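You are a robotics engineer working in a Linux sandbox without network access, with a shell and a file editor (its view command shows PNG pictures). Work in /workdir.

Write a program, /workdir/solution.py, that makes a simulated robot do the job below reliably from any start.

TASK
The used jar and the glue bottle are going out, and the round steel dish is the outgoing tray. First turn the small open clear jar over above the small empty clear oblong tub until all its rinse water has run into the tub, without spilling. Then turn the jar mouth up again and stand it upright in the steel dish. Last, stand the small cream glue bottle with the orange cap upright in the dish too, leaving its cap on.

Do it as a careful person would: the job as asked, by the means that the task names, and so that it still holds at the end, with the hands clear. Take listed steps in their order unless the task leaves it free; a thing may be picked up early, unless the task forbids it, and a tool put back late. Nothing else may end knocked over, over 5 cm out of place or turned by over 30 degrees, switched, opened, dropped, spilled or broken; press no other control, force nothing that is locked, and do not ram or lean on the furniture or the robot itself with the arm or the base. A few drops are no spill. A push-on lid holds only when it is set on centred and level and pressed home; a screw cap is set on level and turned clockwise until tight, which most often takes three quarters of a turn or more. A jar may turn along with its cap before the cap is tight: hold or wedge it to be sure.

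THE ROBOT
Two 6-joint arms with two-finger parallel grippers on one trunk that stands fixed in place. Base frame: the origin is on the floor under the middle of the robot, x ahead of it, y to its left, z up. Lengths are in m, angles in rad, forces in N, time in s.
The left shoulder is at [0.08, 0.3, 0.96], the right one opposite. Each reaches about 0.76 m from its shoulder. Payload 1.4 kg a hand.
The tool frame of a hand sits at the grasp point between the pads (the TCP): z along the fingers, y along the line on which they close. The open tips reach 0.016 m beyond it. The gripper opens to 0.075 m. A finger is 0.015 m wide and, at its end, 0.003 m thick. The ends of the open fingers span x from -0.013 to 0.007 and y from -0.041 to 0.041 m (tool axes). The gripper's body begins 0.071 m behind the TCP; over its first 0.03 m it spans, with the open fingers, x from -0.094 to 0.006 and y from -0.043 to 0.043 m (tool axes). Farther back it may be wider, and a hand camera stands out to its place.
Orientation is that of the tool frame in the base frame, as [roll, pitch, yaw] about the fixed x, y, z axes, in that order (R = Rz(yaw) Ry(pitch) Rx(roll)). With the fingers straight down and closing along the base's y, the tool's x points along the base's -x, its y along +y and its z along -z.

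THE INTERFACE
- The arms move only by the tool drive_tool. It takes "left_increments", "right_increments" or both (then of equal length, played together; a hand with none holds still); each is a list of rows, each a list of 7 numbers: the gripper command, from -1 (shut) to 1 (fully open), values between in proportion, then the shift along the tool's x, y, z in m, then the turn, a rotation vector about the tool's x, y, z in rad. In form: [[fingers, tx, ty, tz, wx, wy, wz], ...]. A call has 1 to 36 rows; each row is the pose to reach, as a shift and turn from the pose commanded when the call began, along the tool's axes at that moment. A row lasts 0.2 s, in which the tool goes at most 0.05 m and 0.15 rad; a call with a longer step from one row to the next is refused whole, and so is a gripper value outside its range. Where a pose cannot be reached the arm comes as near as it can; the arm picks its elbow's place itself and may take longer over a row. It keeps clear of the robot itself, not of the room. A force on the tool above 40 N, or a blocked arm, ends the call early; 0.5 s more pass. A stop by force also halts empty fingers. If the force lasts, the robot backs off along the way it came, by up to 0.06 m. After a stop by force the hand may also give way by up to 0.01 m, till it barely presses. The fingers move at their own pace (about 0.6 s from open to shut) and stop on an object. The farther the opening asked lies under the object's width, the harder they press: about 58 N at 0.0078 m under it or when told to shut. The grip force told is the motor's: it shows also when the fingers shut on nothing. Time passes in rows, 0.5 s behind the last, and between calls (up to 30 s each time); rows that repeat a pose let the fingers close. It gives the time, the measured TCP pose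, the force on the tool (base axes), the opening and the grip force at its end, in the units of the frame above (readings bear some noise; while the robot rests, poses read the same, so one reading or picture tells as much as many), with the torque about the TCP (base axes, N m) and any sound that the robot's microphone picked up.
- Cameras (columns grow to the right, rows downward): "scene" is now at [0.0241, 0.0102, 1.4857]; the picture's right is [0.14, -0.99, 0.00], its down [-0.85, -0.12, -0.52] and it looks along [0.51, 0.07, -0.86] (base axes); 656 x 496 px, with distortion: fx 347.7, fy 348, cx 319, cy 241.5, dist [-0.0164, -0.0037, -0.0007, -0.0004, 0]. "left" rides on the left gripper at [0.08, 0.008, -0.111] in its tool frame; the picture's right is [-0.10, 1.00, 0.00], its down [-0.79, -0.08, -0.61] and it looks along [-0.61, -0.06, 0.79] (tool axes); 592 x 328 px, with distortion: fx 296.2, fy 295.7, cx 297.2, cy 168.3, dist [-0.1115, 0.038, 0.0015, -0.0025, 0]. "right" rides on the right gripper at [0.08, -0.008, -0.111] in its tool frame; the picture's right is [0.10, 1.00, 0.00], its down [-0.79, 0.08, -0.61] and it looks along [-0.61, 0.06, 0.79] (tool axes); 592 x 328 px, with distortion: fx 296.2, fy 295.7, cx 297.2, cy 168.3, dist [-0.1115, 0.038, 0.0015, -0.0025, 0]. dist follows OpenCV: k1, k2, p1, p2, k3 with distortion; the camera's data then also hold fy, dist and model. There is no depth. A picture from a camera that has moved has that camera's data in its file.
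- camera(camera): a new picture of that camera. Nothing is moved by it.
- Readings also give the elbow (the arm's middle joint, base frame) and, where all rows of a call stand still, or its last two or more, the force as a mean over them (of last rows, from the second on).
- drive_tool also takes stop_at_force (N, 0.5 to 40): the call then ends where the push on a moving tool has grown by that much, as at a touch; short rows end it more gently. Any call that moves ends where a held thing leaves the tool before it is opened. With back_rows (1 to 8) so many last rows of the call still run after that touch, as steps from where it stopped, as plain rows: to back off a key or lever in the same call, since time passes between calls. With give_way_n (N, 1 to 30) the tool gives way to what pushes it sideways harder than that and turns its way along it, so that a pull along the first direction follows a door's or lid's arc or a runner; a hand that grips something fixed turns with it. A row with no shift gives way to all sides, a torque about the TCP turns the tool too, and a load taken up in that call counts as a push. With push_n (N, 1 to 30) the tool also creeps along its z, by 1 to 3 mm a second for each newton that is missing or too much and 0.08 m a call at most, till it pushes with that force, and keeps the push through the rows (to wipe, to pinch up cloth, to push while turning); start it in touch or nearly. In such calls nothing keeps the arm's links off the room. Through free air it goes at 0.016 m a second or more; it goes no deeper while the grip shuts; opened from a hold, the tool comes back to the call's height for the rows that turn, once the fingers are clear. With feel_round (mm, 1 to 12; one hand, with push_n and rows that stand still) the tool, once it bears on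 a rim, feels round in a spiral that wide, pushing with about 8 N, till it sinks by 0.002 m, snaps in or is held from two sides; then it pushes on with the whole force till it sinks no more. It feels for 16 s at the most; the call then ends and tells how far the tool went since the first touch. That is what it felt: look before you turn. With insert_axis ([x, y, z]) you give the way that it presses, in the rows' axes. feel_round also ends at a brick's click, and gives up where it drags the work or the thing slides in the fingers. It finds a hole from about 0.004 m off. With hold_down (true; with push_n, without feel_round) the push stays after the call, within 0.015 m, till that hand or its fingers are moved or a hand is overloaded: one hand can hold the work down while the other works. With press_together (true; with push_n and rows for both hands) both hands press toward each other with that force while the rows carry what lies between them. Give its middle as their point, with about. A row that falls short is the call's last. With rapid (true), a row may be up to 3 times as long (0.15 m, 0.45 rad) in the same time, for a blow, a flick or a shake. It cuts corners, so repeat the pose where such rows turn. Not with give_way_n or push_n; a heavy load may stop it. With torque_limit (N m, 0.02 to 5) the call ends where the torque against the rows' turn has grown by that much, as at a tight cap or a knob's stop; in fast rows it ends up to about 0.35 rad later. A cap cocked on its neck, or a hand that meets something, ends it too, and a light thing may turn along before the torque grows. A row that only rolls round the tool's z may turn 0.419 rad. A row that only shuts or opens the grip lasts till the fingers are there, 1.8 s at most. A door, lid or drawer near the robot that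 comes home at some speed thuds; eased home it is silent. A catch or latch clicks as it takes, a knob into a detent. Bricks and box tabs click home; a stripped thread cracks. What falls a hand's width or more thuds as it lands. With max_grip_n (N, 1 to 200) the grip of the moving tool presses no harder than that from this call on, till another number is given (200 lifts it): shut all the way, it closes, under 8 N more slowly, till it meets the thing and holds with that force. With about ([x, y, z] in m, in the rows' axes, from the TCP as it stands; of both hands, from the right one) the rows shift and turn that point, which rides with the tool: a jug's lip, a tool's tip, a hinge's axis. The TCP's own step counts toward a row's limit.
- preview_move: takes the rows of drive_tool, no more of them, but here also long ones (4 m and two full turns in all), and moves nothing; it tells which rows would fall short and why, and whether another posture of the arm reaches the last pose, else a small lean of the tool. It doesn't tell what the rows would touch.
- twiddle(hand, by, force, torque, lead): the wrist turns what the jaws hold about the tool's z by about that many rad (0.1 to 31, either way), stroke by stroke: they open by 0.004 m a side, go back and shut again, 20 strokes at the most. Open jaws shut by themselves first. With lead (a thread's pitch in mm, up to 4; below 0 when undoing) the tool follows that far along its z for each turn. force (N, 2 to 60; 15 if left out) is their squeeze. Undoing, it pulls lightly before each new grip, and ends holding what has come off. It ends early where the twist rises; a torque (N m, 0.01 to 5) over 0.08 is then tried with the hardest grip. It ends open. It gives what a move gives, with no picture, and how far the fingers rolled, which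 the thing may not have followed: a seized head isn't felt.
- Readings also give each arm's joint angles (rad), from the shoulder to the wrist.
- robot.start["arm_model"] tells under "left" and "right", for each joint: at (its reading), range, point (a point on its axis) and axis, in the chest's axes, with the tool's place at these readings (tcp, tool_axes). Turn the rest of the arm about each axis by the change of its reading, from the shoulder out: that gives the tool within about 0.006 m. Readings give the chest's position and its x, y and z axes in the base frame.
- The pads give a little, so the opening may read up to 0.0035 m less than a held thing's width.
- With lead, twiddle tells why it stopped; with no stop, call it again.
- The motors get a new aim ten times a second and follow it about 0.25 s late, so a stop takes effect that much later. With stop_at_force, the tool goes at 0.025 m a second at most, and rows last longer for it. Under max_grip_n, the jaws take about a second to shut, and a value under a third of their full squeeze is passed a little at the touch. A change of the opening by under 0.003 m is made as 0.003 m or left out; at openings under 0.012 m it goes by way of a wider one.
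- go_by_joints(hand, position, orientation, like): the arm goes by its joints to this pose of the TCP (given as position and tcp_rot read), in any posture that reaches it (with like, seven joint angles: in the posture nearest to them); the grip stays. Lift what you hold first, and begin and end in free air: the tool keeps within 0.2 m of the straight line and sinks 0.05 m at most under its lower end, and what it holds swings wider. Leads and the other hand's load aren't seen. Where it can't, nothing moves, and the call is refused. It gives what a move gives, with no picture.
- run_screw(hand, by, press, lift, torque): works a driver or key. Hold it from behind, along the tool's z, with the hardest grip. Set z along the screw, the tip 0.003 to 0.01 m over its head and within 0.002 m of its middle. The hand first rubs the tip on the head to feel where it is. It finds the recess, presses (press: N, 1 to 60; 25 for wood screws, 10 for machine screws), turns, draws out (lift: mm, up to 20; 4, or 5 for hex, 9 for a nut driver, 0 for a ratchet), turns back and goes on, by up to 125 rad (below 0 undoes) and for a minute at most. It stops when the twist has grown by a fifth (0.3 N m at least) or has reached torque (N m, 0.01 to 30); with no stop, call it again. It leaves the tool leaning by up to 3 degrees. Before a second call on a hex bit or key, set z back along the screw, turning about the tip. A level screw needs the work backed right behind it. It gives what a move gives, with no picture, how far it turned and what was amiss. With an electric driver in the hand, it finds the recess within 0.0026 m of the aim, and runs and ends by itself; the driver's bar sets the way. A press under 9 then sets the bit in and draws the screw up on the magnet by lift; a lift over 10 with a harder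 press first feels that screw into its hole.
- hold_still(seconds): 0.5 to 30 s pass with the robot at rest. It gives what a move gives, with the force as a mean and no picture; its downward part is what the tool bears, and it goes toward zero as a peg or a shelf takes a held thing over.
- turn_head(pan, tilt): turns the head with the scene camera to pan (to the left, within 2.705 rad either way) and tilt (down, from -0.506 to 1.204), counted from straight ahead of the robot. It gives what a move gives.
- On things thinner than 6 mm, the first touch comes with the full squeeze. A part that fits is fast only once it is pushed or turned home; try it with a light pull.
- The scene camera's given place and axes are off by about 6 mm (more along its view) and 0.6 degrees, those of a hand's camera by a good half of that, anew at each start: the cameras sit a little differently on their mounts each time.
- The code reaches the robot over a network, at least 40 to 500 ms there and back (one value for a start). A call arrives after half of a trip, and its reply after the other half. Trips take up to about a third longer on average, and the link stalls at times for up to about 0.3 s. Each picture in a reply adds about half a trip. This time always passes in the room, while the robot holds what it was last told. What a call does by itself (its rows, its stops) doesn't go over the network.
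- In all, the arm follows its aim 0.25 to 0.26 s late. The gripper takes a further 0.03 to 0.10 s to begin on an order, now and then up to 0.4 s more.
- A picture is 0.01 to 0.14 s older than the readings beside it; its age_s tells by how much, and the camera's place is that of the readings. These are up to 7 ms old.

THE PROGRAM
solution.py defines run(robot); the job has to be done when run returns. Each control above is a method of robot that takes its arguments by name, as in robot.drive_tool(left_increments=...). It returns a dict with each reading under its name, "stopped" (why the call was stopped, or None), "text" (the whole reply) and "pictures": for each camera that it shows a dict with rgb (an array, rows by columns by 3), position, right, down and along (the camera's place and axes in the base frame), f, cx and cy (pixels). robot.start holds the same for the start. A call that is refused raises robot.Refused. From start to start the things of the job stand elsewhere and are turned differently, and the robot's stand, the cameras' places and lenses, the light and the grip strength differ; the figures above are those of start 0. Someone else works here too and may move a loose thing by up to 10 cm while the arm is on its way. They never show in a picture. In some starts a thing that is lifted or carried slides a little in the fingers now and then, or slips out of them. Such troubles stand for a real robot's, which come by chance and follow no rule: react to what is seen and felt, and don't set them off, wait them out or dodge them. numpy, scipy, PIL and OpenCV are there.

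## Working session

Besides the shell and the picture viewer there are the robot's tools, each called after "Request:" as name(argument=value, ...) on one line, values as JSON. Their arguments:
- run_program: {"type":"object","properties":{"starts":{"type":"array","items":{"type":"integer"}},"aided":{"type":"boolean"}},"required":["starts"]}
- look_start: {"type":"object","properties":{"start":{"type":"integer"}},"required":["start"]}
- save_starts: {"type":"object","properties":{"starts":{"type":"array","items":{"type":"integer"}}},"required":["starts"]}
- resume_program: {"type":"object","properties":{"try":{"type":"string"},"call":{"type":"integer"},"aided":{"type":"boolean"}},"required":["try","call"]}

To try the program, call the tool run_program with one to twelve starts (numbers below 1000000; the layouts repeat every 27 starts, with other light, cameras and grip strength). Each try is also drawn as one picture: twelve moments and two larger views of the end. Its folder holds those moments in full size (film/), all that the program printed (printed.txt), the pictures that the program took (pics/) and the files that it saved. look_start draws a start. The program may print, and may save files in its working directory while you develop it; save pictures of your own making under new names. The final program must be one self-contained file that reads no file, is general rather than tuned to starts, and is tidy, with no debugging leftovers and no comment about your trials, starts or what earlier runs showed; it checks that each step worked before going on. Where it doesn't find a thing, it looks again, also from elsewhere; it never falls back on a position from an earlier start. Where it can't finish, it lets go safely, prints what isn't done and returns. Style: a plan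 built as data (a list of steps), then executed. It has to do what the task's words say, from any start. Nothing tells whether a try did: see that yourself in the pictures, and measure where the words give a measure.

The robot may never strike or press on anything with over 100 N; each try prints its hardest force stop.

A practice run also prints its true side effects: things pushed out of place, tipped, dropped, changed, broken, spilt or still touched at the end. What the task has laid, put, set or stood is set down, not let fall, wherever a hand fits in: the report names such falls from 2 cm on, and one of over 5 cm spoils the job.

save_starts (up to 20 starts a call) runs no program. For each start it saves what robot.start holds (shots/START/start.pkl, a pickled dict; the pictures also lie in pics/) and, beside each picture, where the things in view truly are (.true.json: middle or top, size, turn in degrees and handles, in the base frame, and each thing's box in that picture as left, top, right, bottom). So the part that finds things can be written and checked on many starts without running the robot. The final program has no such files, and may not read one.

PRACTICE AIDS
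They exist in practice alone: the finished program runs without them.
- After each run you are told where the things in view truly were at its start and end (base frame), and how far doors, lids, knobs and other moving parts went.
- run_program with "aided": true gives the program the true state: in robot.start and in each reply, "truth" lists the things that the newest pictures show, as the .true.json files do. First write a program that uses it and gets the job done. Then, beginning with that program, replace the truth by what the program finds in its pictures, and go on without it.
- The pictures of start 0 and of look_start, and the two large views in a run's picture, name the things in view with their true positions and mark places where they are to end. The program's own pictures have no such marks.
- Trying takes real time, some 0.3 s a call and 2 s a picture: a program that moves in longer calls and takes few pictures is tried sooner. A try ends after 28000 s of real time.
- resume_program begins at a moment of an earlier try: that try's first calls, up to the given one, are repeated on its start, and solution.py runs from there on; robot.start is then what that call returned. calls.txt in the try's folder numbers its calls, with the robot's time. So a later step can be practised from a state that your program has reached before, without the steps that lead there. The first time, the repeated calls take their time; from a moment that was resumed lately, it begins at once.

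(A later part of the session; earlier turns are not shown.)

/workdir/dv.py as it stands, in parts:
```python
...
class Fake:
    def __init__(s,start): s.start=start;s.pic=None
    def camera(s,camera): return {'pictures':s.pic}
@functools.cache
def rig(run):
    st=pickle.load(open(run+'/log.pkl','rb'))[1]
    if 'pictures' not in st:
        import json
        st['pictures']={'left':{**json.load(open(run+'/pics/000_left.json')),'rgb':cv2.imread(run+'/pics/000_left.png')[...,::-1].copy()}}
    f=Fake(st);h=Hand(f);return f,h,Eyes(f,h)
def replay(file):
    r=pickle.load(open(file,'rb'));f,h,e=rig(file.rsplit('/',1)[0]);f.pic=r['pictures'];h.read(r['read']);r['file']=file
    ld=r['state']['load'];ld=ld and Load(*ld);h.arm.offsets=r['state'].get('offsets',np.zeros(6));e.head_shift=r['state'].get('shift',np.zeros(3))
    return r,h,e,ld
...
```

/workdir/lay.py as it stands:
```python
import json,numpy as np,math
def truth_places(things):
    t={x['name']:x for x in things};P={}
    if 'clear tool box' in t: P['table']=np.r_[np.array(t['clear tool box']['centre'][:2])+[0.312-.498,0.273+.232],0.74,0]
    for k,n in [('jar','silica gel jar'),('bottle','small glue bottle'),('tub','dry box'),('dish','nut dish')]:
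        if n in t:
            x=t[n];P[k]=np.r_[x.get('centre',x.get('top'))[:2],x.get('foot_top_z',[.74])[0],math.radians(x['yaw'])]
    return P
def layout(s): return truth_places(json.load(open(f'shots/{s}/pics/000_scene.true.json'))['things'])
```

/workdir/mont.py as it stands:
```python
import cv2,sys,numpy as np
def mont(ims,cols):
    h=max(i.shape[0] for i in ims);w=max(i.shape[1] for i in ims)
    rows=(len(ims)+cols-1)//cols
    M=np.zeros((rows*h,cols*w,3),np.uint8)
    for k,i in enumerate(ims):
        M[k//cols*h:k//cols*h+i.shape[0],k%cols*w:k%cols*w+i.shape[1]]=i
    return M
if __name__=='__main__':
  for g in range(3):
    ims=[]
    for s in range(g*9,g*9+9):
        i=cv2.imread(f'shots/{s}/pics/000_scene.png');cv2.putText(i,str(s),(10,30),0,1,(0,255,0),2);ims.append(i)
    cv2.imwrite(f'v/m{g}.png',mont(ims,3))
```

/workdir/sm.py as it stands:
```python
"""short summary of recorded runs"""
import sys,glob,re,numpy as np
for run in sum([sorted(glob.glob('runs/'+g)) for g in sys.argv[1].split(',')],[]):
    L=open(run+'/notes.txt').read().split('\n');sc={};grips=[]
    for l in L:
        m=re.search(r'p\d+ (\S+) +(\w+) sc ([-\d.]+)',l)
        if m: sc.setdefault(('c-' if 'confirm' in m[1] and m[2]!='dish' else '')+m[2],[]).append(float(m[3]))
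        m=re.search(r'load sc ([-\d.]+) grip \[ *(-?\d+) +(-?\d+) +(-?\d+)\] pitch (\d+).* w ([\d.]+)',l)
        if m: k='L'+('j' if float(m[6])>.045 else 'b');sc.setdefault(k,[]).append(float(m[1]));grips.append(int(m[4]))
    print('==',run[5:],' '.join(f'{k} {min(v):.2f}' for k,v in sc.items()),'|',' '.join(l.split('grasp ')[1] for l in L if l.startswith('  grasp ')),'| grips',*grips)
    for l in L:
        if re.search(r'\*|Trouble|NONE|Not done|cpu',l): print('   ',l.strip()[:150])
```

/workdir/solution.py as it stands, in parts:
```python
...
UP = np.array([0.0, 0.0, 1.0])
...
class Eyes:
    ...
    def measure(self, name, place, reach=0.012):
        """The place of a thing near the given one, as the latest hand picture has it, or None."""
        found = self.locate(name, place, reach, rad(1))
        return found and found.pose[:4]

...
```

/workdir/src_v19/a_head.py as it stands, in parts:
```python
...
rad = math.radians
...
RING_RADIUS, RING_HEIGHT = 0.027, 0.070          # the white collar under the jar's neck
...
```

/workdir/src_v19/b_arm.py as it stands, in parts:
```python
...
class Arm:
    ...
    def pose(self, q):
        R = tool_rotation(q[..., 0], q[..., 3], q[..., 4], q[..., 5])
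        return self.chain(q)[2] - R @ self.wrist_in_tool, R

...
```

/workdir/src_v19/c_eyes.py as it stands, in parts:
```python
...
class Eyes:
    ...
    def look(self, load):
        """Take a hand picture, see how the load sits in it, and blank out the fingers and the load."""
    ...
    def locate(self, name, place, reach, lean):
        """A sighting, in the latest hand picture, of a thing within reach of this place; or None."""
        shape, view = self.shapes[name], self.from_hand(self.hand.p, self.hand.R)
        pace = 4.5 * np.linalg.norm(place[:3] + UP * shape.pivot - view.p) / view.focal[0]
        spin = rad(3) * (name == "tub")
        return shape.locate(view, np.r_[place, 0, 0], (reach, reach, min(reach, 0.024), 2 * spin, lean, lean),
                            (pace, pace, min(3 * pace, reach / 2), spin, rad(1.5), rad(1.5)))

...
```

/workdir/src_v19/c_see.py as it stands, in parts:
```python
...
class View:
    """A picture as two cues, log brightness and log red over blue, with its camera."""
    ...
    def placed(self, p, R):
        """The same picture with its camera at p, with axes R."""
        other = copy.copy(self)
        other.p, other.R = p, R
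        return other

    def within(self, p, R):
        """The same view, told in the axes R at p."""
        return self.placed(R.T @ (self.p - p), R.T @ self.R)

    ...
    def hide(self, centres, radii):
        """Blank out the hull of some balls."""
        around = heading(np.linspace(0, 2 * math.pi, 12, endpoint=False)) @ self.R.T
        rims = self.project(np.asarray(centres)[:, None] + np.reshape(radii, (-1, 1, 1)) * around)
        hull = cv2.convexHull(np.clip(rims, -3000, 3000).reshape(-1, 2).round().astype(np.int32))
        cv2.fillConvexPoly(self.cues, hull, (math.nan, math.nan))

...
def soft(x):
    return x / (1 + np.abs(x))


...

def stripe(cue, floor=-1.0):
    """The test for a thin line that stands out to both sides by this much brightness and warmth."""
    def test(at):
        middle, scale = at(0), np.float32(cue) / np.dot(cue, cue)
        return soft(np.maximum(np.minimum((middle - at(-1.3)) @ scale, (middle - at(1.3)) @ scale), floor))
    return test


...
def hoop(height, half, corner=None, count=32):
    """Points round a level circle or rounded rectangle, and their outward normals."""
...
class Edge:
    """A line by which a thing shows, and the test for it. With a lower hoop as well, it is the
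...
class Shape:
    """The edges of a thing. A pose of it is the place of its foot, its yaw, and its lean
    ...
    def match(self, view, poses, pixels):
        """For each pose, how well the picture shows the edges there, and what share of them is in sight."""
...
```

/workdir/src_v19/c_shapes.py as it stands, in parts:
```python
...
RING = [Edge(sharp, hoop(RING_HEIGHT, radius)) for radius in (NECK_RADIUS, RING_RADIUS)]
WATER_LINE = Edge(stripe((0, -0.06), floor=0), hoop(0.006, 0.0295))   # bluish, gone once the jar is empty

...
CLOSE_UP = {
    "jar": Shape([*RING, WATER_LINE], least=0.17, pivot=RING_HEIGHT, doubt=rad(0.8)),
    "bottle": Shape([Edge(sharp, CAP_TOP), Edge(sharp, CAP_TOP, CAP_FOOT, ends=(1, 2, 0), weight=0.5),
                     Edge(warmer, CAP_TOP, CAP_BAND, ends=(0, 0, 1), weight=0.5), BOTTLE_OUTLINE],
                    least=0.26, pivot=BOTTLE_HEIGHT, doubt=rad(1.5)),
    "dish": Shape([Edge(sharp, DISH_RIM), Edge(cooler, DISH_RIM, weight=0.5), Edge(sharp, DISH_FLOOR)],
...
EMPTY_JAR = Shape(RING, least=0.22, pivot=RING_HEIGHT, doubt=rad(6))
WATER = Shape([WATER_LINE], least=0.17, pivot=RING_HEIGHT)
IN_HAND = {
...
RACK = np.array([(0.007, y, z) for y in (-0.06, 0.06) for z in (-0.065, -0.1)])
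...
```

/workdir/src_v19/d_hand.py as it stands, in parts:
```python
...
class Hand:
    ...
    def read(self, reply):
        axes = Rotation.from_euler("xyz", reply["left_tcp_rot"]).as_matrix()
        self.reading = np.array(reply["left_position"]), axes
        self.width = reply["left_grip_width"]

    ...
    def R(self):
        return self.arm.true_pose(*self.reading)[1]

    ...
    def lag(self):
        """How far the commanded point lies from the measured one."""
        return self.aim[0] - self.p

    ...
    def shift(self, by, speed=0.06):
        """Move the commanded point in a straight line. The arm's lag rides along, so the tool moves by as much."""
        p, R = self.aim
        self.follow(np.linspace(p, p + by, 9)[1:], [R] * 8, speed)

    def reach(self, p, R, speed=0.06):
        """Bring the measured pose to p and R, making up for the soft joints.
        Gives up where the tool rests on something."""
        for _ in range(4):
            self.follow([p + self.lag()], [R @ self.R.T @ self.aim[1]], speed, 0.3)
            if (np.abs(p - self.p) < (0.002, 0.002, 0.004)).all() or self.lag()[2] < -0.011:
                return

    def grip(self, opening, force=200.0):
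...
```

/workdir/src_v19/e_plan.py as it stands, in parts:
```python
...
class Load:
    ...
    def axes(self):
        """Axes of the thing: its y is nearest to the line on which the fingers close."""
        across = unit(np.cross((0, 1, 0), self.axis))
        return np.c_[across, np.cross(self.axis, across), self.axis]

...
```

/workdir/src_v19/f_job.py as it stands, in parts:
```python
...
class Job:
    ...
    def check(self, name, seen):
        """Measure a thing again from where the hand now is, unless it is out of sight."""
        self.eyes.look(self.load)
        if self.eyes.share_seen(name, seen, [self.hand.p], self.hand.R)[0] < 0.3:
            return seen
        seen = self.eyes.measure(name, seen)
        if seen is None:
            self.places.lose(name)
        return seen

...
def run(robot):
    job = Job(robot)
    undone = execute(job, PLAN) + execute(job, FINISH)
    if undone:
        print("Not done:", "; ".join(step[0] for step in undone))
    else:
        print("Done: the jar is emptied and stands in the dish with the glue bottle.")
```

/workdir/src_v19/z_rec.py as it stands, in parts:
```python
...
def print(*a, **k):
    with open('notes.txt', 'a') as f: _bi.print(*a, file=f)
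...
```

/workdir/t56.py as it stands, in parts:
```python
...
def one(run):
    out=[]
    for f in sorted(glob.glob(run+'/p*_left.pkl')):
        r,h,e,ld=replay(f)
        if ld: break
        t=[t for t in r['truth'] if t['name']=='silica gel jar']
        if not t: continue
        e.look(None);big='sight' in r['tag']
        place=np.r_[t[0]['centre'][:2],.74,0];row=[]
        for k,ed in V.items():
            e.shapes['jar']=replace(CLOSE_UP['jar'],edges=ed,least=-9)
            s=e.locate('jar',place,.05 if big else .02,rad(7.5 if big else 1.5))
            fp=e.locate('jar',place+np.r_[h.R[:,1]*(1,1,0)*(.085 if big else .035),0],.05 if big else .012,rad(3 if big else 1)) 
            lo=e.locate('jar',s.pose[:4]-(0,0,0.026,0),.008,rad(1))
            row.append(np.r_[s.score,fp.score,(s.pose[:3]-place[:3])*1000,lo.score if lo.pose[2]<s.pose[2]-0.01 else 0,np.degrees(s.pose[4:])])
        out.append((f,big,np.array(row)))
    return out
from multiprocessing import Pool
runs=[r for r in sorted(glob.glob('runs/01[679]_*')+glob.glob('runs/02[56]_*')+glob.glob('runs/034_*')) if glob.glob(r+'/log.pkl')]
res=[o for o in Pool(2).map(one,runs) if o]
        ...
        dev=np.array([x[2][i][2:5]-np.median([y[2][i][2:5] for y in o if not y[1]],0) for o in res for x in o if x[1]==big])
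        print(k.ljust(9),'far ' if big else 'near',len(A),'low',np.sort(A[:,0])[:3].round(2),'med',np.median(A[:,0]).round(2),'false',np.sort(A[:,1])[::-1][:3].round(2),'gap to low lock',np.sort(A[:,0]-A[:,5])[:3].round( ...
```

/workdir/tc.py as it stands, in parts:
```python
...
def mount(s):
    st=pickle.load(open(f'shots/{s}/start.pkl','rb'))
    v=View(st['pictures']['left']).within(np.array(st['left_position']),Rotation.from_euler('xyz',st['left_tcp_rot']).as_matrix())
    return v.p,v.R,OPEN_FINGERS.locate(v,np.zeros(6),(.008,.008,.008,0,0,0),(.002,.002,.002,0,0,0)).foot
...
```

```bash
cd /workdir && python3 - <<'E'
import glob,re,numpy as np
Z={}
for f in sorted(glob.glob('runs/02[567]_*/notes.txt')+glob.glob('runs/03[24]_*/notes.txt')):
    z=0
    for l in open(f):
        m=re.search(r'p\d+ (\S+) +(\w+) sc ([-\d.]+) d \[ *(-?\d+) +(-?\d+) +(-?\d+)\]',l)
        if not m or 'confirm' in m[1] or 'find' in m[1]: continue
        far='sight' in m[1]
        z=int(m[6]) if far else z+int(m[6])
        Z.setdefault((m[2],'far' if far else 'near',m[1].split('/')[0]),[]).append(z)
for k,v in sorted(Z.items()): v=np.array(v);print(k,len(v),v.mean().round(1),v.std().round(1),np.sort(v)[[0,1,2,-3,-2,-1]] if len(v)>5 else v)
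E
cat > t57.py <<'E'
from dv import *
def stripe2(cue, halves, floor=-1.0):
    def test(at):
        middle, scale = at(0), np.float32(cue) / np.dot(cue, cue)
        return soft(np.maximum(np.max([np.minimum((middle - at(-half)) @ scale, (middle - at(half)) @ scale) for half in halves],0), floor))
    return test
def W(*half): return Edge(stripe2((0,-0.06),half,0),hoop(0.006,0.0295))
V={'now':([*RING,W(1.3)],1),'now-known':([*RING,W(1.3)],0),'dual-known':([*RING,W(1.3,2.6)],0),'w1.8-known':([*RING,W(1.8)],0)}
def one(run):
    out=[];prev={}
    for f in sorted(glob.glob(run+'/p*_left.pkl')):
        r,h,e,ld=replay(f)
        if ld: break
        t=[t for t in r['truth'] if t['name']=='silica gel jar']
        if not t: continue
        e.look(None);big='sight' in r['tag']
        place=np.r_[t[0]['centre'][:2],.74,0];row=[]
        for k,(ed,keep) in V.items():
            e.shapes['jar']=replace(CLOSE_UP['jar'],edges=ed,least=-9)
            if big: s=e.locate('jar',r['state']['places']['jar'],.05,rad(7.5));prev[k]=np.r_[place[:2],s.pose[2:4]]
            else:
                g=prev[k].copy();g[2]=.74+keep*(g[2]-.74)
                s=e.locate('jar',g,.012,rad(1));prev[k]=s.pose[:4]
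            row.append(np.r_[s.score,0,(s.pose[:3]-place[:3])*1000,np.degrees(s.pose[4:])])
        out.append((f,big,np.array(row)))
    return out
from multiprocessing import Pool
runs=[r for r in sorted(glob.glob('runs/01[679]_*')+glob.glob('runs/02[56]_*')+glob.glob('runs/034_*')) if glob.glob(r+'/log.pkl')]
res=[o for o in Pool(2).map(one,runs) if o]
for i,k in enumerate(V):
    for big in (True,False):
        X=[x for o in res for x in o if x[1]==big];A=np.array([x[2][i] for x in X])
        dev=np.array([x[2][i][2:5]-np.median([y[2][i][2:5] for y in o if not y[1]],0) for o in res for x in o if x[1]==big])
        print(k.ljust(11),'far ' if big else 'near',len(A),'low',np.sort(A[:,0])[:3].round(2),'med',np.median(A[:,0]).round(2),'z',A[:,4].mean().round(1),A[:,4].std().round(1),np.sort(np.abs(A[:,4]))[::-1][:3].round(),'scatter xy/z',np.sqrt((dev[:,:2]**2).sum(1).mean()).round(1),dev[:,2].std().round(1),'max',np.linalg.norm(dev[:,:2],axis=1).max().round())
for x in res[-1]: print(x[2][:,[0,2,3,4]].round(2).tolist())
E
export OMP_NUM_THREADS=1 OPENBLAS_NUM_THREADS=1; time python3 t57.py
```

```text
('bottle', 'far', 'take:bottle') 32 -3.7 4.8 [-16 -14 -12   3   3   3]
('bottle', 'near', 'take:bottle') 104 -3.1 3.7 [-14 -13 -11   6   6   7]
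('dish', 'far', 'stand:bottle') 27 5.4 1.7 [ 2  3  3  8  8 10]
('dish', 'far', 'stand:jar') 29 4.7 1.9 [ 2  3  3  8  8 10]
('dish', 'near', 'stand:bottle') 97 1.9 1.7 [-3 -2 -1  6  6  6]
('dish', 'near', 'stand:jar') 50 2.3 2.3 [-2 -2 -1  6  7  7]
('jar', 'far', 'take:jar') 36 0.4 4.6 [-10  -7  -7   4  12  17]
('jar', 'near', 'take:jar') 104 1.7 3.4 [-5 -3 -3  6 17 24]
('tub', 'far', 'pour') 37 0.2 2.8 [-4 -4 -3  4  6 10]
('tub', 'near', 'pour') 29 0.1 4.7 [-12  -9  -5   6   6  14]
now         far  51 low [0.32 0.32 0.33] med 0.37 z 0.9 4.8 [12. 11. 10.] scatter xy/z 4.1 4.6 max 9.0
now         near 165 low [0.23 0.24 0.29] med 0.39 z 1.5 1.7 [5. 5. 5.] scatter xy/z 1.4 1.1 max 5.0
now-known   far  51 low [0.32 0.32 0.33] med 0.37 z 0.9 4.8 [12. 11. 10.] scatter xy/z 4.2 4.7 max 9.0
now-known   near 165 low [0.23 0.24 0.29] med 0.39 z 1.5 1.7 [5. 5. 5.] scatter xy/z 1.4 1.1 max 5.0
dual-known  far  51 low [0.36 0.37 0.37] med 0.42 z -1.6 5.9 [20. 15. 15.] scatter xy/z 4.3 6.0 max 11.0
dual-known  near 165 low [0.32 0.33 0.36] med 0.47 z 1.3 2.5 [8. 7. 7.] scatter xy/z 1.5 2.0 max 6.0
w1.8-known  far  51 low [0.34 0.35 0.35] med 0.4 z 0.4 5.1 [19. 11.  9.] scatter xy/z 4.3 5.1 max 10.0
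w1.8-known  near 165 low [0.27 0.28 0.33] med 0.43 z 1.5 1.9 [7. 6. 6.] scatter xy/z 1.4 1.4 max 5.0
[[0.32, 5.47, -0.03, 10.3], [0.32, 5.47, -0.03, 10.3], [0.37, 1.15, 0.36, -15.07], [0.34, 7.2, -0.12, 0.1]]
[[0.32, 1.53, -0.76, 3.39], [0.32, 1.54, -0.65, 2.92], [0.36, 1.58, -0.73, 3.1], [0.34, 1.67, -0.64, 3.95]]
[[0.32, -0.35, -2.68, 2.86], [0.32, -0.33, -2.7, 2.9], [0.37, -0.39, -2.75, 2.32], [0.35, -0.46, -2.76, 2.05]]
[[0.23, -3.03, -4.35, 2.94], [0.23, -3.03, -4.35, 2.91], [0.32, -3.01, -4.31, 3.0], [0.27, -3.01, -4.34, 2.93]]
[[0.24, -2.88, -3.86, 4.92], [0.24, -2.88, -3.85, 4.93], [0.33, 0.27, -2.52, 7.8], [0.28, 0.12, -2.91, 6.96]]
real	2m8.905s
user	3m43.669s
sys	0m1.812s
```

```bash
cd /workdir && grep -h "come_down" runs/02[567]_*/notes.txt runs/03[24]_*/notes.txt | grep -o "lag \[.*\]" | tr -d 'lag[]' | awk '{print $3}' | sort -n | uniq -c | head -30
cat > t58.py <<'E'
from dv import *
def stripe2(cue, half, floor=-1.0):
    def test(at):
        middle, scale = at(0), np.float32(cue) / np.dot(cue, cue)
        return soft(np.maximum(np.minimum((middle - at(-half)) @ scale, (middle - at(half)) @ scale), floor))
    return test
def one(run):
    out=[];seen=set()
    for f in sorted(glob.glob(run+'/p*_left.pkl')):
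        r,h,e,ld=replay(f)
        if not ld or ld.name!='jar': continue
        kind='wet' if r['tag']=='take:jar' or r['tag']=='pour/take:jar' else 'dry' if r['state']['emptied'] else None
        if not kind or kind in seen or (h.R@ld.axis)[2]<.98: continue
        seen.add(kind)
        e.look(None);e.picture=View(r['pictures']['left']).placed(e.lens,e.mount.R);e.picture.hide(RACK,0.002)
        view=e.picture.within(ld.foot,ld.axes());row=[]
        spread, step = np.array([(0.009, 0, 0.036, 0, 0, rad(8)), (0.0015, 0.0006, 0.004, 0, rad(0.4), rad(1))])
        for half in (1.3,1.8,2.3):
            W=Edge(stripe2((0,-0.06),half,0),hoop(0.006,0.0295))
            s=Shape([*RING,W],-9,RING_HEIGHT).locate(view,np.zeros(6),spread,step)
            row.append(Shape([W],0,RING_HEIGHT).match(view,s.pose[None],1.5)[0][0])
        out.append((kind,run[5:],row))
    return out
from multiprocessing import Pool
runs=[r for r in sorted(glob.glob('runs/019_*')+glob.glob('runs/02[567]_*')+glob.glob('runs/03[24]_*')) if glob.glob(r+'/log.pkl')]
res=sum(Pool(2).map(one,runs),[])
for kind in ('wet','dry'):
    A=np.array([x[2] for x in res if x[0]==kind]);print(kind,len(A))
    for i in range(3): print('  ',np.sort(A[:,i])[:5].round(2),np.median(A[:,i]).round(2),np.sort(A[:,i])[-5:].round(2))
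E
export OMP_NUM_THREADS=1 OPENBLAS_NUM_THREADS=1; time python3 t58.py
```

```text
      1 -9
      6 -8
      7 -7
     25 -6
     42 -5
     49 -4
     54 -3
     52 -2
     32 -1
     20 0
     12 1
     11 2
      6 3
     11 4
      7 5
      9 6
      5 7
      4 8
      3 9
      4 10
      1 11
      2 12
wet 41
   [0.13 0.25 0.27 0.29 0.29] 0.4 [0.46 0.47 0.47 0.49 0.54]
   [0.37 0.37 0.37 0.39 0.39] 0.49 [0.57 0.59 0.59 0.61 0.62]
   [0.4  0.42 0.42 0.42 0.43] 0.52 [0.65 0.65 0.66 0.68 0.69]
dry 39
   [0.01 0.02 0.02 0.03 0.03] 0.05 [0.07 0.07 0.08 0.08 0.14]
   [0.03 0.03 0.03 0.04 0.04] 0.07 [0.1  0.1  0.1  0.1  0.15]
   [0.05 0.05 0.05 0.05 0.05] 0.08 [0.11 0.12 0.12 0.13 0.14]
real	0m29.878s
user	0m52.143s
sys	0m0.345s
```

```bash
cd /workdir && python3 - <<'E'
def sub(f,a,b):
    s=open(f).read(); assert s.count(a)==1,(f,a,s.count(a)); open(f,'w').write(s.replace(a,b))
sub('src/c_see.py','''def stripe(cue, floor=-1.0):
    """The test for a thin line that stands out to both sides by this much brightness and warmth."""''','''def stripe(cue, side=1.3, floor=-1.0):
    """The test for a line that stands out by this much brightness and warmth from what lies to both sides."""''')
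sub('src/c_see.py','(middle - at(-1.3)) @ scale, (middle - at(1.3)) @ scale)','(middle - at(-side)) @ scale, (middle - at(side)) @ scale)')
sub('src/c_shapes.py','stripe((0, -0.06), floor=0)','stripe((0, -0.06), 1.8, floor=0)')
sub('src/c_shapes.py','WATER = Shape([WATER_LINE], least=0.17,','WATER = Shape([WATER_LINE], least=0.25,')
sub('src/f_job.py','''        seen = self.eyes.measure(name, seen)
''','''        seen = self.eyes.measure(name, np.where((0, 0, 1, 0), self.places[name], seen))    # its height is known
''')
sub('src/d_hand.py','''        Gives up where the tool rests on something."""''','''        Where the tool comes to rest on something, it eases off and gives up."""''')
sub('src/d_hand.py','''            if (np.abs(p - self.p) < (0.002, 0.002, 0.004)).all() or self.lag()[2] < -0.011:
                return
''','''            if self.lag()[2] < -0.011:
                self.shift(-self.lag()[2] * UP)
                return
            if (np.abs(p - self.p) < (0.002, 0.002, 0.004)).all():
                return
''')
E
./build.sh a_head b_arm c_see c_shapes d_hand c_eyes e_plan f_job z_rec; awk 'length>120' solution.py | head -3 | cut -c1-80
```

```text
1418 ../solution.py
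        self.r, self.start, self.Refused, self.n, self.last, self.seen, self.cal
                if o is not None and np.linalg.norm(c - o) > 0.0025 and not held
                state = dict(places=dict(j.places), seats=dict(j.seats), load=j.
```

Request:
run_program(starts=[1005,1032,1013,1025], aided=true)

```text
start 1005: the program ran to its end; ended at 242 s after 140 calls; force stops 0; side effects: none; picture: runs/035_start1005/film.png
truly, at the start (base frame, m): silica gel jar middle [0.557, 0.164, 0.784], turned 131.0 degrees; dry box middle [0.605, -0.095, 0.77], turned -19.0 degrees; nut dish top [0.397, -0.058, 0.754], turned -162.0 degrees; small glue bottle middle [0.413, 0.142, 0.795], turned 104.0 degrees; grey note card middle [0.433, -0.287, 0.841], its own corners [[0.368, -0.265, 0.746], [0.492, -0.254, 0.744], [0.498, -0.303, 0.938], [0.374, -0.314, 0.939]], 28% lying open; duct tape roll middle [0.45, -0.328, 0.824], turned 0.0 degrees; glue bottle cap middle [0.413, 0.142, 0.842], turned 104.0 degrees; parts leaflet middle [0.493, -0.253, 0.849], its own corners [[0.361, -0.235, 0.744], [0.561, -0.343, 0.744], [0.564, -0.344, 0.954], [0.361, -0.225, 0.954]], 5% lying open; bubble mailer middle [0.493, -0.208, 0.894], its own corners [[0.394, -0.215, 0.744], [0.592, -0.215, 0.744], [0.592, -0.215, 1.044], [0.394, -0.215, 1.044]], 3% lying open; clear tool box middle [0.498, -0.282, 0.805], turned -90.0 degrees; near blue lid flap middle [0.502, -0.413, 0.841], turned to 222.0 degrees (shut 0.0, open 222.0); rear blue lid flap middle [0.494, -0.175, 0.83], turned to 258.0 degrees (shut 0.0, open 258.0); white gauge strip middle [0.468, -0.447, 0.741], its own corners [[0.432, -0.475, 0.74], [0.513, -0.439, 0.74], [0.504, -0.419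, 0.74], [0.423, -0.455, 0.74]], 100% lying open; steel parts dish middle [0.397, -0.058, 0.761], turned -162.0 degrees; nozzle pack middle [0.678, 0.128, 0.749], turned -8.0 degrees; big laptop s key middle [0.504, -0.6, 0.76], slid to -0.0 (shut 0.0, open 0.002)
truly, at the end (base frame, m): silica gel jar middle [0.385, -0.08, 0.798], turned -46.0 degrees; dry box middle [0.605, -0.095, 0.77], turned -20.0 degrees; nut dish top [0.397, -0.058, 0.754], turned -162.0 degrees; small glue bottle middle [0.418, -0.026, 0.809], turned -78.0 degrees; grey note card middle [0.433, -0.287, 0.841], its own corners [[0.368, -0.265, 0.746], [0.492, -0.254, 0.744], [0.498, -0.303, 0.938], [0.374, -0.314, 0.939]], 28% lying open; duct tape roll middle [0.45, -0.328, 0.824], turned 0.0 degrees; parts leaflet middle [0.493, -0.253, 0.849], its own corners [[0.361, -0.235, 0.744], [0.561, -0.343, 0.744], [0.564, -0.344, 0.954], [0.361, -0.225, 0.954]], 5% lying open; bubble mailer middle [0.493, -0.208, 0.894], its own corners [[0.394, -0.215, 0.744], [0.592, -0.215, 0.744], [0.592, -0.215, 1.044], [0.394, -0.215, 1.044]], 3% lying open; clear tool box middle [0.498, -0.282, 0.805], turned -90.0 degrees; near blue lid flap middle [0.502, -0.413, 0.841], turned to 222.0 degrees (shut 0.0, open 222.0); rear blue lid flap middle [0.494, -0.175, 0.83], turned to 258.0 degrees (shut 0.0, open 258.0); white gauge strip middle [0.468, -0.447, 0.741], its own corners [[0.432, -0.475, 0.74], [0.513, -0.439, 0.74], [0.504, -0.419, 0.74], [0.423, -0.455, 0.74]], 100% lying open; steel parts dish middle [0.397, -0.058, 0.761], turned -162.0 degrees; glue bottle cap middle [0.418, -0.026, 0.856], turned -78.0 degrees; big laptop s key middle [0.504, -0.6, 0.76], slid to -0.0 (shut 0.0, open 0.002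); nozzle pack middle [0.678, 0.128, 0.749], turned -8.0 degrees
truly, parts that move: near blue lid flap turns from 0 (shut) to 222 (open) degrees: 222 at the start, 222 to 222 on the way, 222 at the end; rear blue lid flap turns from 0 (shut) to 258 (open) degrees: 258 at the start, 258 to 258 on the way, 258 at the end; big laptop s key slides from 0 (shut) to 2 (open) mm: -0 at the start, -0 to -0 on the way, -0 at the end; small printer start button slides from 0 (shut) to 2 (open) mm: -0 at the start, -0 to -0 on the way, -0 at the end; small printer arm slides from 6 (shut) to -130 (open) mm: -0 at the start, -0 to -0 on the way, -0 at the end; small printer head slides from -90 (shut) to 20 (open) mm: 0 at the start, 0 to 0 on the way, 0 at the end; big laptop space key slides from 0 (shut) to 2 (open) mm: -0 at the start, -0 to -0 on the way, -0 at the end

start 1032: the program ran to its end; ended at 180 s after 102 calls; force stops 0; side effects: none; picture: runs/035_start1032/film.png
truly, at the start (base frame, m): silica gel jar middle [0.557, 0.164, 0.784], turned 131.0 degrees; dry box middle [0.605, -0.095, 0.77], turned -19.0 degrees; nut dish top [0.397, -0.058, 0.754], turned -162.0 degrees; small glue bottle middle [0.413, 0.142, 0.795], turned 104.0 degrees; grey note card middle [0.433, -0.287, 0.841], its own corners [[0.368, -0.266, 0.746], [0.492, -0.255, 0.744], [0.498, -0.303, 0.938], [0.374, -0.314, 0.94]], 28% lying open; duct tape roll middle [0.45, -0.328, 0.824], turned 0.0 degrees; glue bottle cap middle [0.413, 0.142, 0.842], turned 104.0 degrees; parts leaflet middle [0.493, -0.253, 0.849], its own corners [[0.361, -0.235, 0.744], [0.561, -0.343, 0.744], [0.564, -0.344, 0.954], [0.361, -0.225, 0.954]], 5% lying open;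 bubble mailer middle [0.493, -0.208, 0.894], its own corners [[0.394, -0.215, 0.744], [0.592, -0.215, 0.744], [0.592, -0.215, 1.044], [0.394, -0.215, 1.044]], 3% lying open; clear tool box middle [0.498, -0.282, 0.805], turned -90.0 degrees; near blue lid flap middle [0.502, -0.413, 0.841], turned to 222.0 degrees (shut 0.0, open 222.0); rear blue lid flap middle [0.494, -0.175, 0.83], turned to 258.0 degrees (shut 0.0, open 258.0); white gauge strip middle [0.468, -0.447, 0.741], its own corners [[0.432, -0.475, 0.74], [0.513, -0.439, 0.74], [0.504, -0.419, 0.74], [0.423, -0.455, 0.74]], 100% lying open; steel parts dish middle [0.397, -0.058, 0.761], turned -162.0 degrees; nozzle pack middle [0.678, 0.128, 0.749], turned -8.0 degrees; big laptop s key middle [0.504, -0.6, 0.76], slid to -0.0 (shut 0.0, open 0.002)
truly, at the end (base frame, m): silica gel jar middle [0.385, -0.078, 0.798], turned -47.0 degrees; dry box middle [0.605, -0.095, 0.77], turned -19.0 degrees; nut dish top [0.397, -0.058, 0.754], turned -162.0 degrees; small glue bottle middle [0.419, -0.028, 0.809], turned 89.0 degrees; grey note card middle [0.433, -0.287, 0.841], its own corners [[0.368, -0.266, 0.746], [0.492, -0.255, 0.744], [0.498, -0.303, 0.938], [0.374, -0.314, 0.94]], 28% lying open; duct tape roll middle [0.45, -0.328, 0.824], turned 0.0 degrees; parts leaflet middle [0.493, -0.253, 0.849], its own corners [[0.361, -0.235, 0.744], [0.561, -0.343, 0.744], [0.564, -0.344, 0.954], [0.361, -0.225, 0.954]], 5% lying open; bubble mailer middle [0.493, -0.208, 0.894], its own corners [[0.394, -0.215, 0.744], [0.592, -0.215, 0.744], [0.592, -0.215, 1.044], [0.394, -0.215, 1.044]], 3% lying open; clear tool box middle [0.498, -0.282, 0.805], turned -90.0 degrees; near blue lid flap middle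 [0.502, -0.413, 0.841], turned to 222.0 degrees (shut 0.0, open 222.0); rear blue lid flap middle [0.494, -0.175, 0.83], turned to 258.0 degrees (shut 0.0, open 258.0); white gauge strip middle [0.468, -0.447, 0.741], its own corners [[0.432, -0.475, 0.74], [0.513, -0.439, 0.74], [0.504, -0.419, 0.74], [0.423, -0.455, 0.74]], 100% lying open; steel parts dish middle [0.397, -0.058, 0.761], turned -162.0 degrees; glue bottle cap middle [0.419, -0.028, 0.856], turned 89.0 degrees; big laptop s key middle [0.504, -0.6, 0.76], slid to -0.0 (shut 0.0, open 0.002); nozzle pack middle [0.678, 0.128, 0.749], turned -8.0 degrees
truly, parts that move: near blue lid flap turns from 0 (shut) to 222 (open) degrees: 222 at the start, 222 to 222 on the way, 222 at the end; rear blue lid flap turns from 0 (shut) to 258 (open) degrees: 258 at the start, 258 to 258 on the way, 258 at the end; big laptop s key slides from 0 (shut) to 2 (open) mm: -0 at the start, -0 to -0 on the way, -0 at the end; small printer start button slides from 0 (shut) to 2 (open) mm: -0 at the start, -0 to -0 on the way, -0 at the end; small printer arm slides from 6 (shut) to -130 (open) mm: -0 at the start, -0 to -0 on the way, -0 at the end; small printer head slides from -90 (shut) to 20 (open) mm: 0 at the start, 0 to 0 on the way, 0 at the end

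start 1013: the program ran to its end; ended at 178 s after 95 calls; force stops 0; side effects: none; picture: runs/035_start1013/film.png
truly, at the start (base frame, m): silica gel jar middle [0.582, 0.155, 0.784], turned 9.0 degrees; dry box middle [0.59, -0.052, 0.77], turned -80.0 degrees; nut dish top [0.433, -0.004, 0.754], turned -85.0 degrees; small glue bottle middle [0.353, 0.175, 0.795], turned -132.0 degrees; grey note card middle [0.434, -0.284, 0.84], its own corners [[0.368, -0.26, 0.746], [0.493, -0.248, 0.745], [0.499, -0.303, 0.936], [0.375, -0.315, 0.938]], 31% lying open; glue bottle cap middle [0.353, 0.175, 0.842], turned -132.0 degrees; duct tape roll middle [0.45, -0.328, 0.824], turned 0.0 degrees; parts leaflet middle [0.493, -0.253, 0.849], its own corners [[0.361, -0.235, 0.744], [0.561, -0.343, 0.744], [0.565, -0.344, 0.954], [0.361, -0.225, 0.954]], 6% lying open; bubble mailer middle [0.493, -0.208, 0.894], its own corners [[0.394, -0.215, 0.744], [0.592, -0.215, 0.744], [0.592, -0.215, 1.044], [0.394, -0.215, 1.044]], 3% lying open; clear tool box middle [0.498, -0.282, 0.805], turned -90.0 degrees; rear blue lid flap middle [0.494, -0.175, 0.83], turned to 258.0 degrees (shut 0.0, open 258.0); near blue lid flap middle [0.502, -0.413, 0.841], turned to 222.0 degrees (shut 0.0, open 222.0); white gauge strip middle [0.468, -0.447, 0.741], its own corners [[0.432, -0.475, 0.74], [0.513, -0.439, 0.74], [0.504, -0.419, 0.74], [0.423, -0.455, 0.74]], 100% lying open; steel parts dish middle [0.433, -0.004, 0.761], turned -85.0 degrees; nozzle pack middle [0.678, 0.128, 0.749], turned -8.0 degrees; big laptop escape key middle [0.554, -0.549, 0.76], slid to -0.0 (shut 0.0, open 0.002)
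truly, at the end (base frame, m): silica gel jar middle [0.422, -0.025, 0.798], turned -159.0 degrees; dry box middle [0.59, -0.052, 0.77], turned -80.0 degrees; nut dish top [0.433, -0.004, 0.754], turned -85.0 degrees; small glue bottle middle [0.45, 0.028, 0.809], turned -142.0 degrees; grey note card middle [0.434, -0.284, 0.84], its own corners [[0.368, -0.26, 0.746], [0.493, -0.248, 0.745], [0.499, -0.303, 0.936], [0.375, -0.315, 0.938]], 31% lying open; duct tape roll middle [0.45, -0.328, 0.824], turned 0.0 degrees; parts leaflet middle [0.493, -0.253, 0.849], its own corners [[0.361, -0.235, 0.744], [0.561, -0.343, 0.744], [0.565, -0.344, 0.954], [0.361, -0.225, 0.954]], 6% lying open; bubble mailer middle [0.493, -0.208, 0.894], its own corners [[0.394, -0.215, 0.744], [0.592, -0.215, 0.744], [0.592, -0.215, 1.044], [0.394, -0.215, 1.044]], 3% lying open; clear tool box middle [0.498, -0.282, 0.805], turned -90.0 degrees; rear blue lid flap middle [0.494, -0.175, 0.83], turned to 258.0 degrees (shut 0.0, open 258.0); near blue lid flap middle [0.502, -0.413, 0.841], turned to 222.0 degrees (shut 0.0, open 222.0); white gauge strip middle [0.468, -0.447, 0.741], its own corners [[0.432, -0.475, 0.74], [0.513, -0.439, 0.74], [0.504, -0.419, 0.74], [0.423, -0.455, 0.74]], 100% lying open; glue bottle cap middle [0.45, 0.028, 0.856], turned -142.0 degrees; steel parts dish middle [0.433, -0.004, 0.761], turned -85.0 degrees; big laptop escape key middle [0.554, -0.549, 0.76], slid to -0.0 (shut 0.0, open 0.002); big laptop s key middle [0.504, -0.6, 0.76], slid to -0.0 (shut 0.0, open 0.002)
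truly, parts that move: rear blue lid flap turns from 0 (shut) to 258 (open) degrees: 258 at the start, 258 to 258 on the way, 258 at the end; near blue lid flap turns from 0 (shut) to 222 (open) degrees: 222 at the start, 222 to 222 on the way, 222 at the end; big laptop escape key slides from 0 (shut) to 2 (open) mm: -0 at the start, -0 to -0 on the way, -0 at the end; small printer start button slides from 0 (shut) to 2 (open) mm: -0 at the start, -0 to -0 on the way, -0 at the end; small printer arm slides from 6 (shut) to -130 (open) mm: -0 at the start, -0 to -0 on the way, -0 at the end; small printer head slides from -90 (shut) to 20 (open) mm: 0 at the start, 0 to 0 on the way, 0 at the end; big laptop s key slides from 0 (shut) to 2 (open) mm: -0 at the start, -0 to -0 on the way, -0 at the end

start 1025: the program ran to its end; ended at 161 s after 96 calls; force stops 0; side effects: none; picture: runs/035_start1025/film.png
truly, at the start (base frame, m): silica gel jar middle [0.439, 0.216, 0.784], turned -97.0 degrees; dry box middle [0.582, 0.033, 0.77], turned -66.0 degrees; nut dish top [0.406, 0.004, 0.754], turned -1.0 degrees; small glue bottle middle [0.292, 0.151, 0.795], turned 7.0 degrees; near blue lid flap middle [0.452, -0.363, 0.841], turned to 222.0 degrees (shut 0.0, open 222.0); duct tape roll middle [0.4, -0.278, 0.824], turned 0.0 degrees; white gauge strip middle [0.418, -0.397, 0.741], its own corners [[0.382, -0.425, 0.74], [0.463, -0.389, 0.74], [0.454, -0.369, 0.74], [0.373, -0.405, 0.74]], 100% lying open; grey note card middle [0.383, -0.238, 0.842], its own corners [[0.318, -0.217, 0.745], [0.442, -0.207, 0.744], [0.447, -0.253, 0.939], [0.323, -0.263, 0.94]], 27% lying open; glue bottle cap middle [0.292, 0.151, 0.842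], turned 7.0 degrees; big laptop s key middle [0.454, -0.55, 0.76], slid to -0.0 (shut 0.0, open 0.002); clear tool box middle [0.448, -0.232, 0.805], turned -90.0 degrees; parts leaflet middle [0.443, -0.203, 0.849], its own corners [[0.311, -0.185, 0.744], [0.511, -0.293, 0.744], [0.514, -0.294, 0.954], [0.311, -0.175, 0.954]], 5% lying open; big laptop space key middle [0.419, -0.618, 0.76], slid to -0.0 (shut 0.0, open 0.002); bubble mailer middle [0.443, -0.158, 0.894], its own corners [[0.344, -0.165, 0.744], [0.542, -0.165, 0.744], [0.542, -0.165, 1.044], [0.344, -0.165, 1.044]], 3% lying open; big laptop middle [0.43, -0.663, 0.751], turned -89.0 degrees; nozzle pack middle [0.628, 0.178, 0.749], turned -8.0 degrees
truly, at the end (base frame, m): silica gel jar middle [0.394, -0.016, 0.798], turned -126.0 degrees; dry box middle [0.582, 0.033, 0.77], turned -66.0 degrees; nut dish top [0.406, 0.004, 0.754], turned -1.0 degrees; small glue bottle middle [0.427, 0.033, 0.809], turned 8.0 degrees; near blue lid flap middle [0.452, -0.363, 0.841], turned to 222.0 degrees (shut 0.0, open 222.0); duct tape roll middle [0.4, -0.278, 0.824], turned 0.0 degrees; white gauge strip middle [0.418, -0.397, 0.741], its own corners [[0.382, -0.425, 0.74], [0.463, -0.389, 0.74], [0.454, -0.369, 0.74], [0.373, -0.405, 0.74]], 100% lying open; grey note card middle [0.383, -0.238, 0.842], its own corners [[0.318, -0.217, 0.745], [0.442, -0.207, 0.744], [0.447, -0.253, 0.939], [0.323, -0.263, 0.94]], 27% lying open; big laptop s key middle [0.454, -0.55, 0.76], slid to -0.0 (shut 0.0, open 0.002); clear tool box middle [0.448, -0.232, 0.805], turned -90.0 degrees; parts leaflet middle [0.443, -0.203, 0.849], its own corners [[0.311, -0.185, 0.744], [0.511, -0.293, 0.744], [0.514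, -0.294, 0.954], [0.311, -0.175, 0.954]], 5% lying open; big laptop space key middle [0.419, -0.618, 0.76], slid to -0.0 (shut 0.0, open 0.002); bubble mailer middle [0.443, -0.158, 0.894], its own corners [[0.344, -0.165, 0.744], [0.542, -0.165, 0.744], [0.542, -0.165, 1.044], [0.344, -0.165, 1.044]], 3% lying open; glue bottle cap middle [0.427, 0.033, 0.856], turned 8.0 degrees; big laptop middle [0.43, -0.663, 0.751], turned -89.0 degrees; rear blue lid flap middle [0.444, -0.125, 0.83], turned to 258.0 degrees (shut 0.0, open 258.0)
truly, parts that move: near blue lid flap turns from 0 (shut) to 222 (open) degrees: 222 at the start, 222 to 222 on the way, 222 at the end; big laptop s key slides from 0 (shut) to 2 (open) mm: -0 at the start, -0 to -0 on the way, -0 at the end; big laptop space key slides from 0 (shut) to 2 (open) mm: -0 at the start, -0 to -0 on the way, -0 at the end; small printer start button slides from 0 (shut) to 2 (open) mm: -0 at the start, -0 to -0 on the way, -0 at the end; small printer arm slides from 6 (shut) to -130 (open) mm: -0 at the start, -0 to -0 on the way, -0 at the end; rear blue lid flap turns from 0 (shut) to 258 (open) degrees: 258 at the start, 258 to 258 on the way, 258 at the end; small printer head slides from -90 (shut) to 20 (open) mm: 0 at the start, 0 to 0 on the way, 0 at the end
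```

```bash
cd /workdir && python3 sm.py '035_*'; cut -c1-170 runs/035_start1005/notes.txt | head -70
```

```text
== 035_start1005 jar 0.25 Lj 0.35 tub 0.33 dish 0.31 c-jar 0.27 bottle 0.44 Lb 0.40 c-bottle 0.42 | jar 120 az -125 bottle 110 az 80 bottle 100 az -125 | grips 34 37 37 34 48 43 44 43 43 43 84 58 58 58 58 58
    Trouble while trying to take the glue bottle: the bottle slid in the fingers
    cpu 25 calls 140 seats {'jar': [-10, -20], 'bottle': [23, 35]} true {'jar': [-12, -22], 'bottle': [21, 32]}
== 035_start1013 jar 0.35 Lj 0.34 tub 0.24 dish 0.32 c-jar 0.43 bottle 0.46 Lb 0.38 c-bottle 0.43 | jar 120 az -135 bottle 100 az 75 | grips 33 35 32 34 33 33 31 31 61 61 61 62 62
    cpu 22 calls 95 seats {'jar': [-13, -19], 'bottle': [18, 39]} true {'jar': [-11, -21], 'bottle': [17, 32]}
== 035_start1025 jar 0.35 Lj 0.35 tub 0.31 dish 0.31 c-jar 0.40 bottle 0.37 Lb 0.31 c-bottle 0.34 | jar 120 az 90 bottle 90 az 55 | grips 34 31 31 31 32 34 30 30 62 62 62 62 62 62
    cpu 21 calls 96 seats {'jar': [-11, -19], 'bottle': [21, 26]} true {'jar': [-12, -20], 'bottle': [21, 29]}
== 035_start1032 jar 0.33 Lj 0.44 tub 0.30 dish 0.32 c-jar 0.35 bottle 0.42 Lb 0.39 c-bottle 0.44 | jar 120 az -125 bottle 100 az 75 | grips 32 30 30 30 30 29 30 30 30 53 53 53 53 53 54
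    * moved bottle [0.413 0.142 0.795] -> [0.41  0.143 0.795] tilt 0 call 75
    cpu 22 calls 102 seats {'jar': [-12, -18], 'bottle': [23, 33]} true {'jar': [-12, -20], 'bottle': [22, 30]}
    2 p001 survey [0.85 0.52 0.46 0.52 0.47] {'dish': [-8, -8], 'jar': [-7, -12], 'bottle': [-7, -12], 'tub': [-9, -11]}
  grasp jar 120 az -125
    5 p002 survey [0.52 0.46 0.48] {'dish': [-8, -8], 'jar': [-7, -12], 'bottle': [-8, -13], 'tub': [-8, -11]}
    6 p003 take:jar/sight:jar                           jar sc 0.35 d [  1   0 -16] rel [   9    3 -182] true-app [0 7] lag [ 2 -1 -2] off [-1.4  0.6 -0.1] sh [6 4]
    9 p004 take:jar/come_down:jar                       jar sc 0.34 d [ 3  6 16] rel [  1   4 -99] true-app [-3  1] lag [ 2  2 -1] 
   12 p005 take:jar/come_down:jar                       jar sc 0.33 d [4 1 7] rel [   2   -2 -144] true-app [-7  0] lag [ 3  1 12] 
   15 p006 take:jar/come_down:jar                       jar sc 0.35 d [-9 -2  2] rel [-10  -5 -81] true-app [2 2] lag [ 0  2 -6] 
   19 p007 take:jar/come_down:jar                       jar sc 0.31 d [ 0 -2  5] rel [ -1  -5 -75] true-app [2 4] lag [ 2 -3  9] 
   22 p008 take:jar/come_down:jar                       jar sc 0.27 d [2 1 5] rel [  1   1 -32] true-app [1 3] lag [ 0  0 -5] 
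   24 p009 take:jar/come_down:jar                       jar sc 0.28 d [1 2 5] rel [  1   1 -32] true-app [0 1] lag [ 2  1 -3] 
   26 p010 take:jar/come_down:jar                       jar sc 0.25 d [0 1 7] rel [ -1  -1 -32] true-app [ 0 -1] lag [ 2  2 -2] 
   29 p011    load sc 0.35 grip [-4  0 34] pitch 121 side 0 wet True 0.38 w 0.0614
   31 p012 survey [0.5  0.53] {'dish': [-2, -4], 'bottle': [-1, -8], 'tub': [-2, -7]}
   32 p013    load sc 0.45 grip [-5  0 37] pitch 120 side 0 wet True 0.38 w 0.0614
   32 p013 pour/sight:tub                               tub sc 0.47 d [ 3 -3  4] rel [  35  -38 -205] true-app [-3 10] lag [ 1 -4 18] off [-0.9  0.5  0.1] sh [9 3]
   34 p014 survey [0.51] {'dish': [0, -4], 'bottle': [1, -9], 'tub': [0, -8]}
   35 p015    load sc 0.42 grip [-5  0 37] pitch 120 side 0 wet True 0.38 w 0.0614
   35 p015 pour                                         tub sc 0.33 d [3 1 6] rel [ -27  -18 -156] true-app [-6  9] lag [ 3 -3 -2] 
   42 p016    load sc 0.47 grip [-1  0 34] pitch 128 side 0 wet False 0.09 w 0.0608
   44 p017 survey [0.47 0.52] {'dish': [0, -5], 'bottle': [1, -9], 'tub': [0, -8]}
   45 p018    load sc 0.42 grip [-1  0 48] pitch 127 side 0 wet False 0.09 w 0.0608
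   45 p018 stand:jar/sight:dish                         dish sc 0.51 d [0 0 5] rel [ -50  -41 -143] true-app [0 4] lag [ 0 -1 -1] off [-0.7  0.3  0.4] sh [9 4]
   48 p019    load sc 0.43 grip [-1  0 43] pitch 129 side 0 wet False 0.09 w 0.0608
   51 p020    load sc 0.48 grip [-1  0 44] pitch 129 side 0 wet False 0.09 w 0.0608
   54 p021    load sc 0.47 grip [ 0  0 43] pitch 129 side 0 wet False 0.09 w 0.0608
   54 p021 stand:jar/come_down:dish                     dish sc 0.32 d [-2 -3  3] rel [  7  16 -75] true-app [1 7] lag [ 0  0 -2] 
   56 p022    load sc 0.46 grip [-1  0 43] pitch 129 side 0 wet False 0.09 w 0.0608
   56 p022 stand:jar/come_down:dish                     dish sc 0.33 d [-1 -1  3] rel [  8  16 -71] true-app [3 7] lag [-2 -2 -2] 
   58 p023    load sc 0.48 grip [-1  0 43] pitch 129 side 0 wet False 0.09 w 0.0608
   58 p023 stand:jar/come_down:dish                     dish sc 0.31 d [0 0 4] rel [ 10  19 -70] true-app [2 7] lag [-3 -2  0] 
  release at 7 lag [-2  0 -3]
   68 p024 survey [0.44 0.52] {'dish': [0, -2], 'bottle': [0, -9], 'tub': [0, -7]}
   69 p025 stand:jar/confirm                            dish sc 0.55 d [-1  0  5] rel [ -30  -58 -169] true-app [0 3] lag [ 0  1 -5] off [-0.7  0.   0.3] sh [9 4]
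   69 p025 stand:jar/confirm                            jar sc 0.27 d [-3 -4  0] rel [ -44  -79 -155] true-app [1 3] lag [ 0  1 -5] 
  grasp bottle 110 az 80
   72 p026 survey [0.47 0.5 ] {'dish': [0, -1], 'bottle': [2, -8], 'tub': [-1, -7]}
   73 p027 take:bottle/sight:bottle                     bottle sc 0.50 d [ 0  6 -7] rel [   1   13 -165] true-app [-2  0] lag [1 2 3] off [-0.4 -0.1  0.4] sh [9 6]
   75 p028 take:bottle/come_down:bottle                 bottle sc 0.51 d [ 0  0 -6] rel [   0    3 -162] true-app [-2  0] lag [0 2 3] 
   78 p029 take:bottle/come_down:bottle                 bottle sc 0.47 d [-1  0 -5] rel [   1    0 -103] true-app [-1  1] lag [ 0  0 -3] 
   80 p030 take:bottle/come_down:bottle                 bottle sc 0.51 d [-1 -1 -4] rel [ -2   1 -62] true-app [0 1] lag [-3 -1 -5] 
   82 p031 take:bottle/come_down:bottle                 bottle sc 0.47 d [-1 -1 -4] rel [  0   1 -60] true-app [0 2] lag [-3 -1 -3] 
   85 p032    load sc 0.41 grip [-1  0 84] pitch 110 side 0 wet False 0.09 w 0.0323
  release at 3 lag [-1  0 -3]
Trouble while trying to take the glue bottle: the bottle slid in the fingers
   98 p033 survey [0.48 0.52 0.51] {'dish': [-1, 2], 'bottle': [2, -6], 'tub': [-2, -7]}
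  grasp bottle 100 az -125
  101 p034 survey [0.35] {'dish': [-1, 6], 'bottle': [2, -6], 'tub': [-2, -7]}
  102 p035 take:bottle/sight:bottle                     bottle sc 0.44 d [1 5 9] rel [  29   34 -155] true-app [-3  1] lag [ 0  0 -2] off [-0.4 -0.2  0. ] sh [9 7]
  105 p036 take:bottle/come_down:bottle                 bottle sc 0.49 d [-2 -1 -4] rel [  -5   -4 -177] true-app [-1  2] lag [3 1 1] 
  108 p037 take:bottle/come_down:bottle                 bottle sc 0.51 d [-3 -3 -2] rel [  -3   -6 -104] true-app [2 4] lag [-1  0 -4] 
  113 p038 take:bottle/come_down:bottle                 bottle sc 0.44 d [ 0  1 -1] rel [  0  -3 -58] true-app [2 4] lag [ 4 -2  4] 
  116 p039    load sc 0.45 grip [-2  0 58] pitch 100 side 0 wet False 0.09 w 0.0323
  118 p040 survey [] {'dish': [-1, 3], 'tub': [-2, -5]}
  119 p041    load sc 0.42 grip [-2  0 58] pitch 100 side 0 wet False 0.09 w 0.0323
  119 p041 stand:bottle/sight:dish                      dish sc 0.40 d [ 1 -7  7] rel [  72  -68 -218] true-app [0 4] lag [-1 -3  6] off [-0.1 -0.4  0.6] sh [10  7]
  122 p042    load sc 0.41 grip [-2  0 58] pitch 100 side 0 wet False 0.09 w 0.0323
  122 p042 stand:bottle/come_down:dish                  dish sc 0.38 d [3 1 1] rel [ -21  -35 -179] true-app [-3  3] lag [ 0 -1 -1] 
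  124 p043    load sc 0.40 grip [-2  0 58] pitch 100 side 0 wet False 0.09 w 0.0323
  124 p043 stand:bottle/come_down:dish                  dish sc 0.38 d [ 0 -2  2] rel [ -22  -35 -125] true-app [-2  5] lag [-2 -1 -4] 
  126 p044    load sc 0.42 grip [-2  0 58] pitch 100 side 0 wet False 0.09 w 0.0323
  126 p044 stand:bottle/come_down:dish                  dish sc 0.38 d [-2 -1  0] rel [-20 -32 -89] true-app [-1  6] lag [-3 -2 -4] 
  release at -1 lag [-2 -2 -5]
  138 p045 survey [0.37] {'dish': [0, -1], 'tub': [-2, -5]}
  139 p046 stand:bottle/confirm                         dish sc 0.38 d [-1 -9 -1] rel [  -2  -13 -163] true-app [2 6] lag [-1 -3  7] off [ 0.1 -0.4  0.7] sh [10  6]
  139 p046 stand:bottle/confirm                         bottle sc 0.42 d [ 5  5 -1] rel [  21   22 -150] true-app [0 4] lag [-1 -3  7] 
  139 p046 stand:bottle/confirm                         jar sc 0.47 d [3 1 3] rel [ -12  -33 -146] true-app [0 5] lag [-1 -3  7] 
Done: the jar is emptied and stands in the dish with the glue bottle.
cpu 25 calls 140 seats {'jar': [-10, -20], 'bottle': [23, 35]} true {'jar': [-12, -22], 'bottle': [21, 32]}
```

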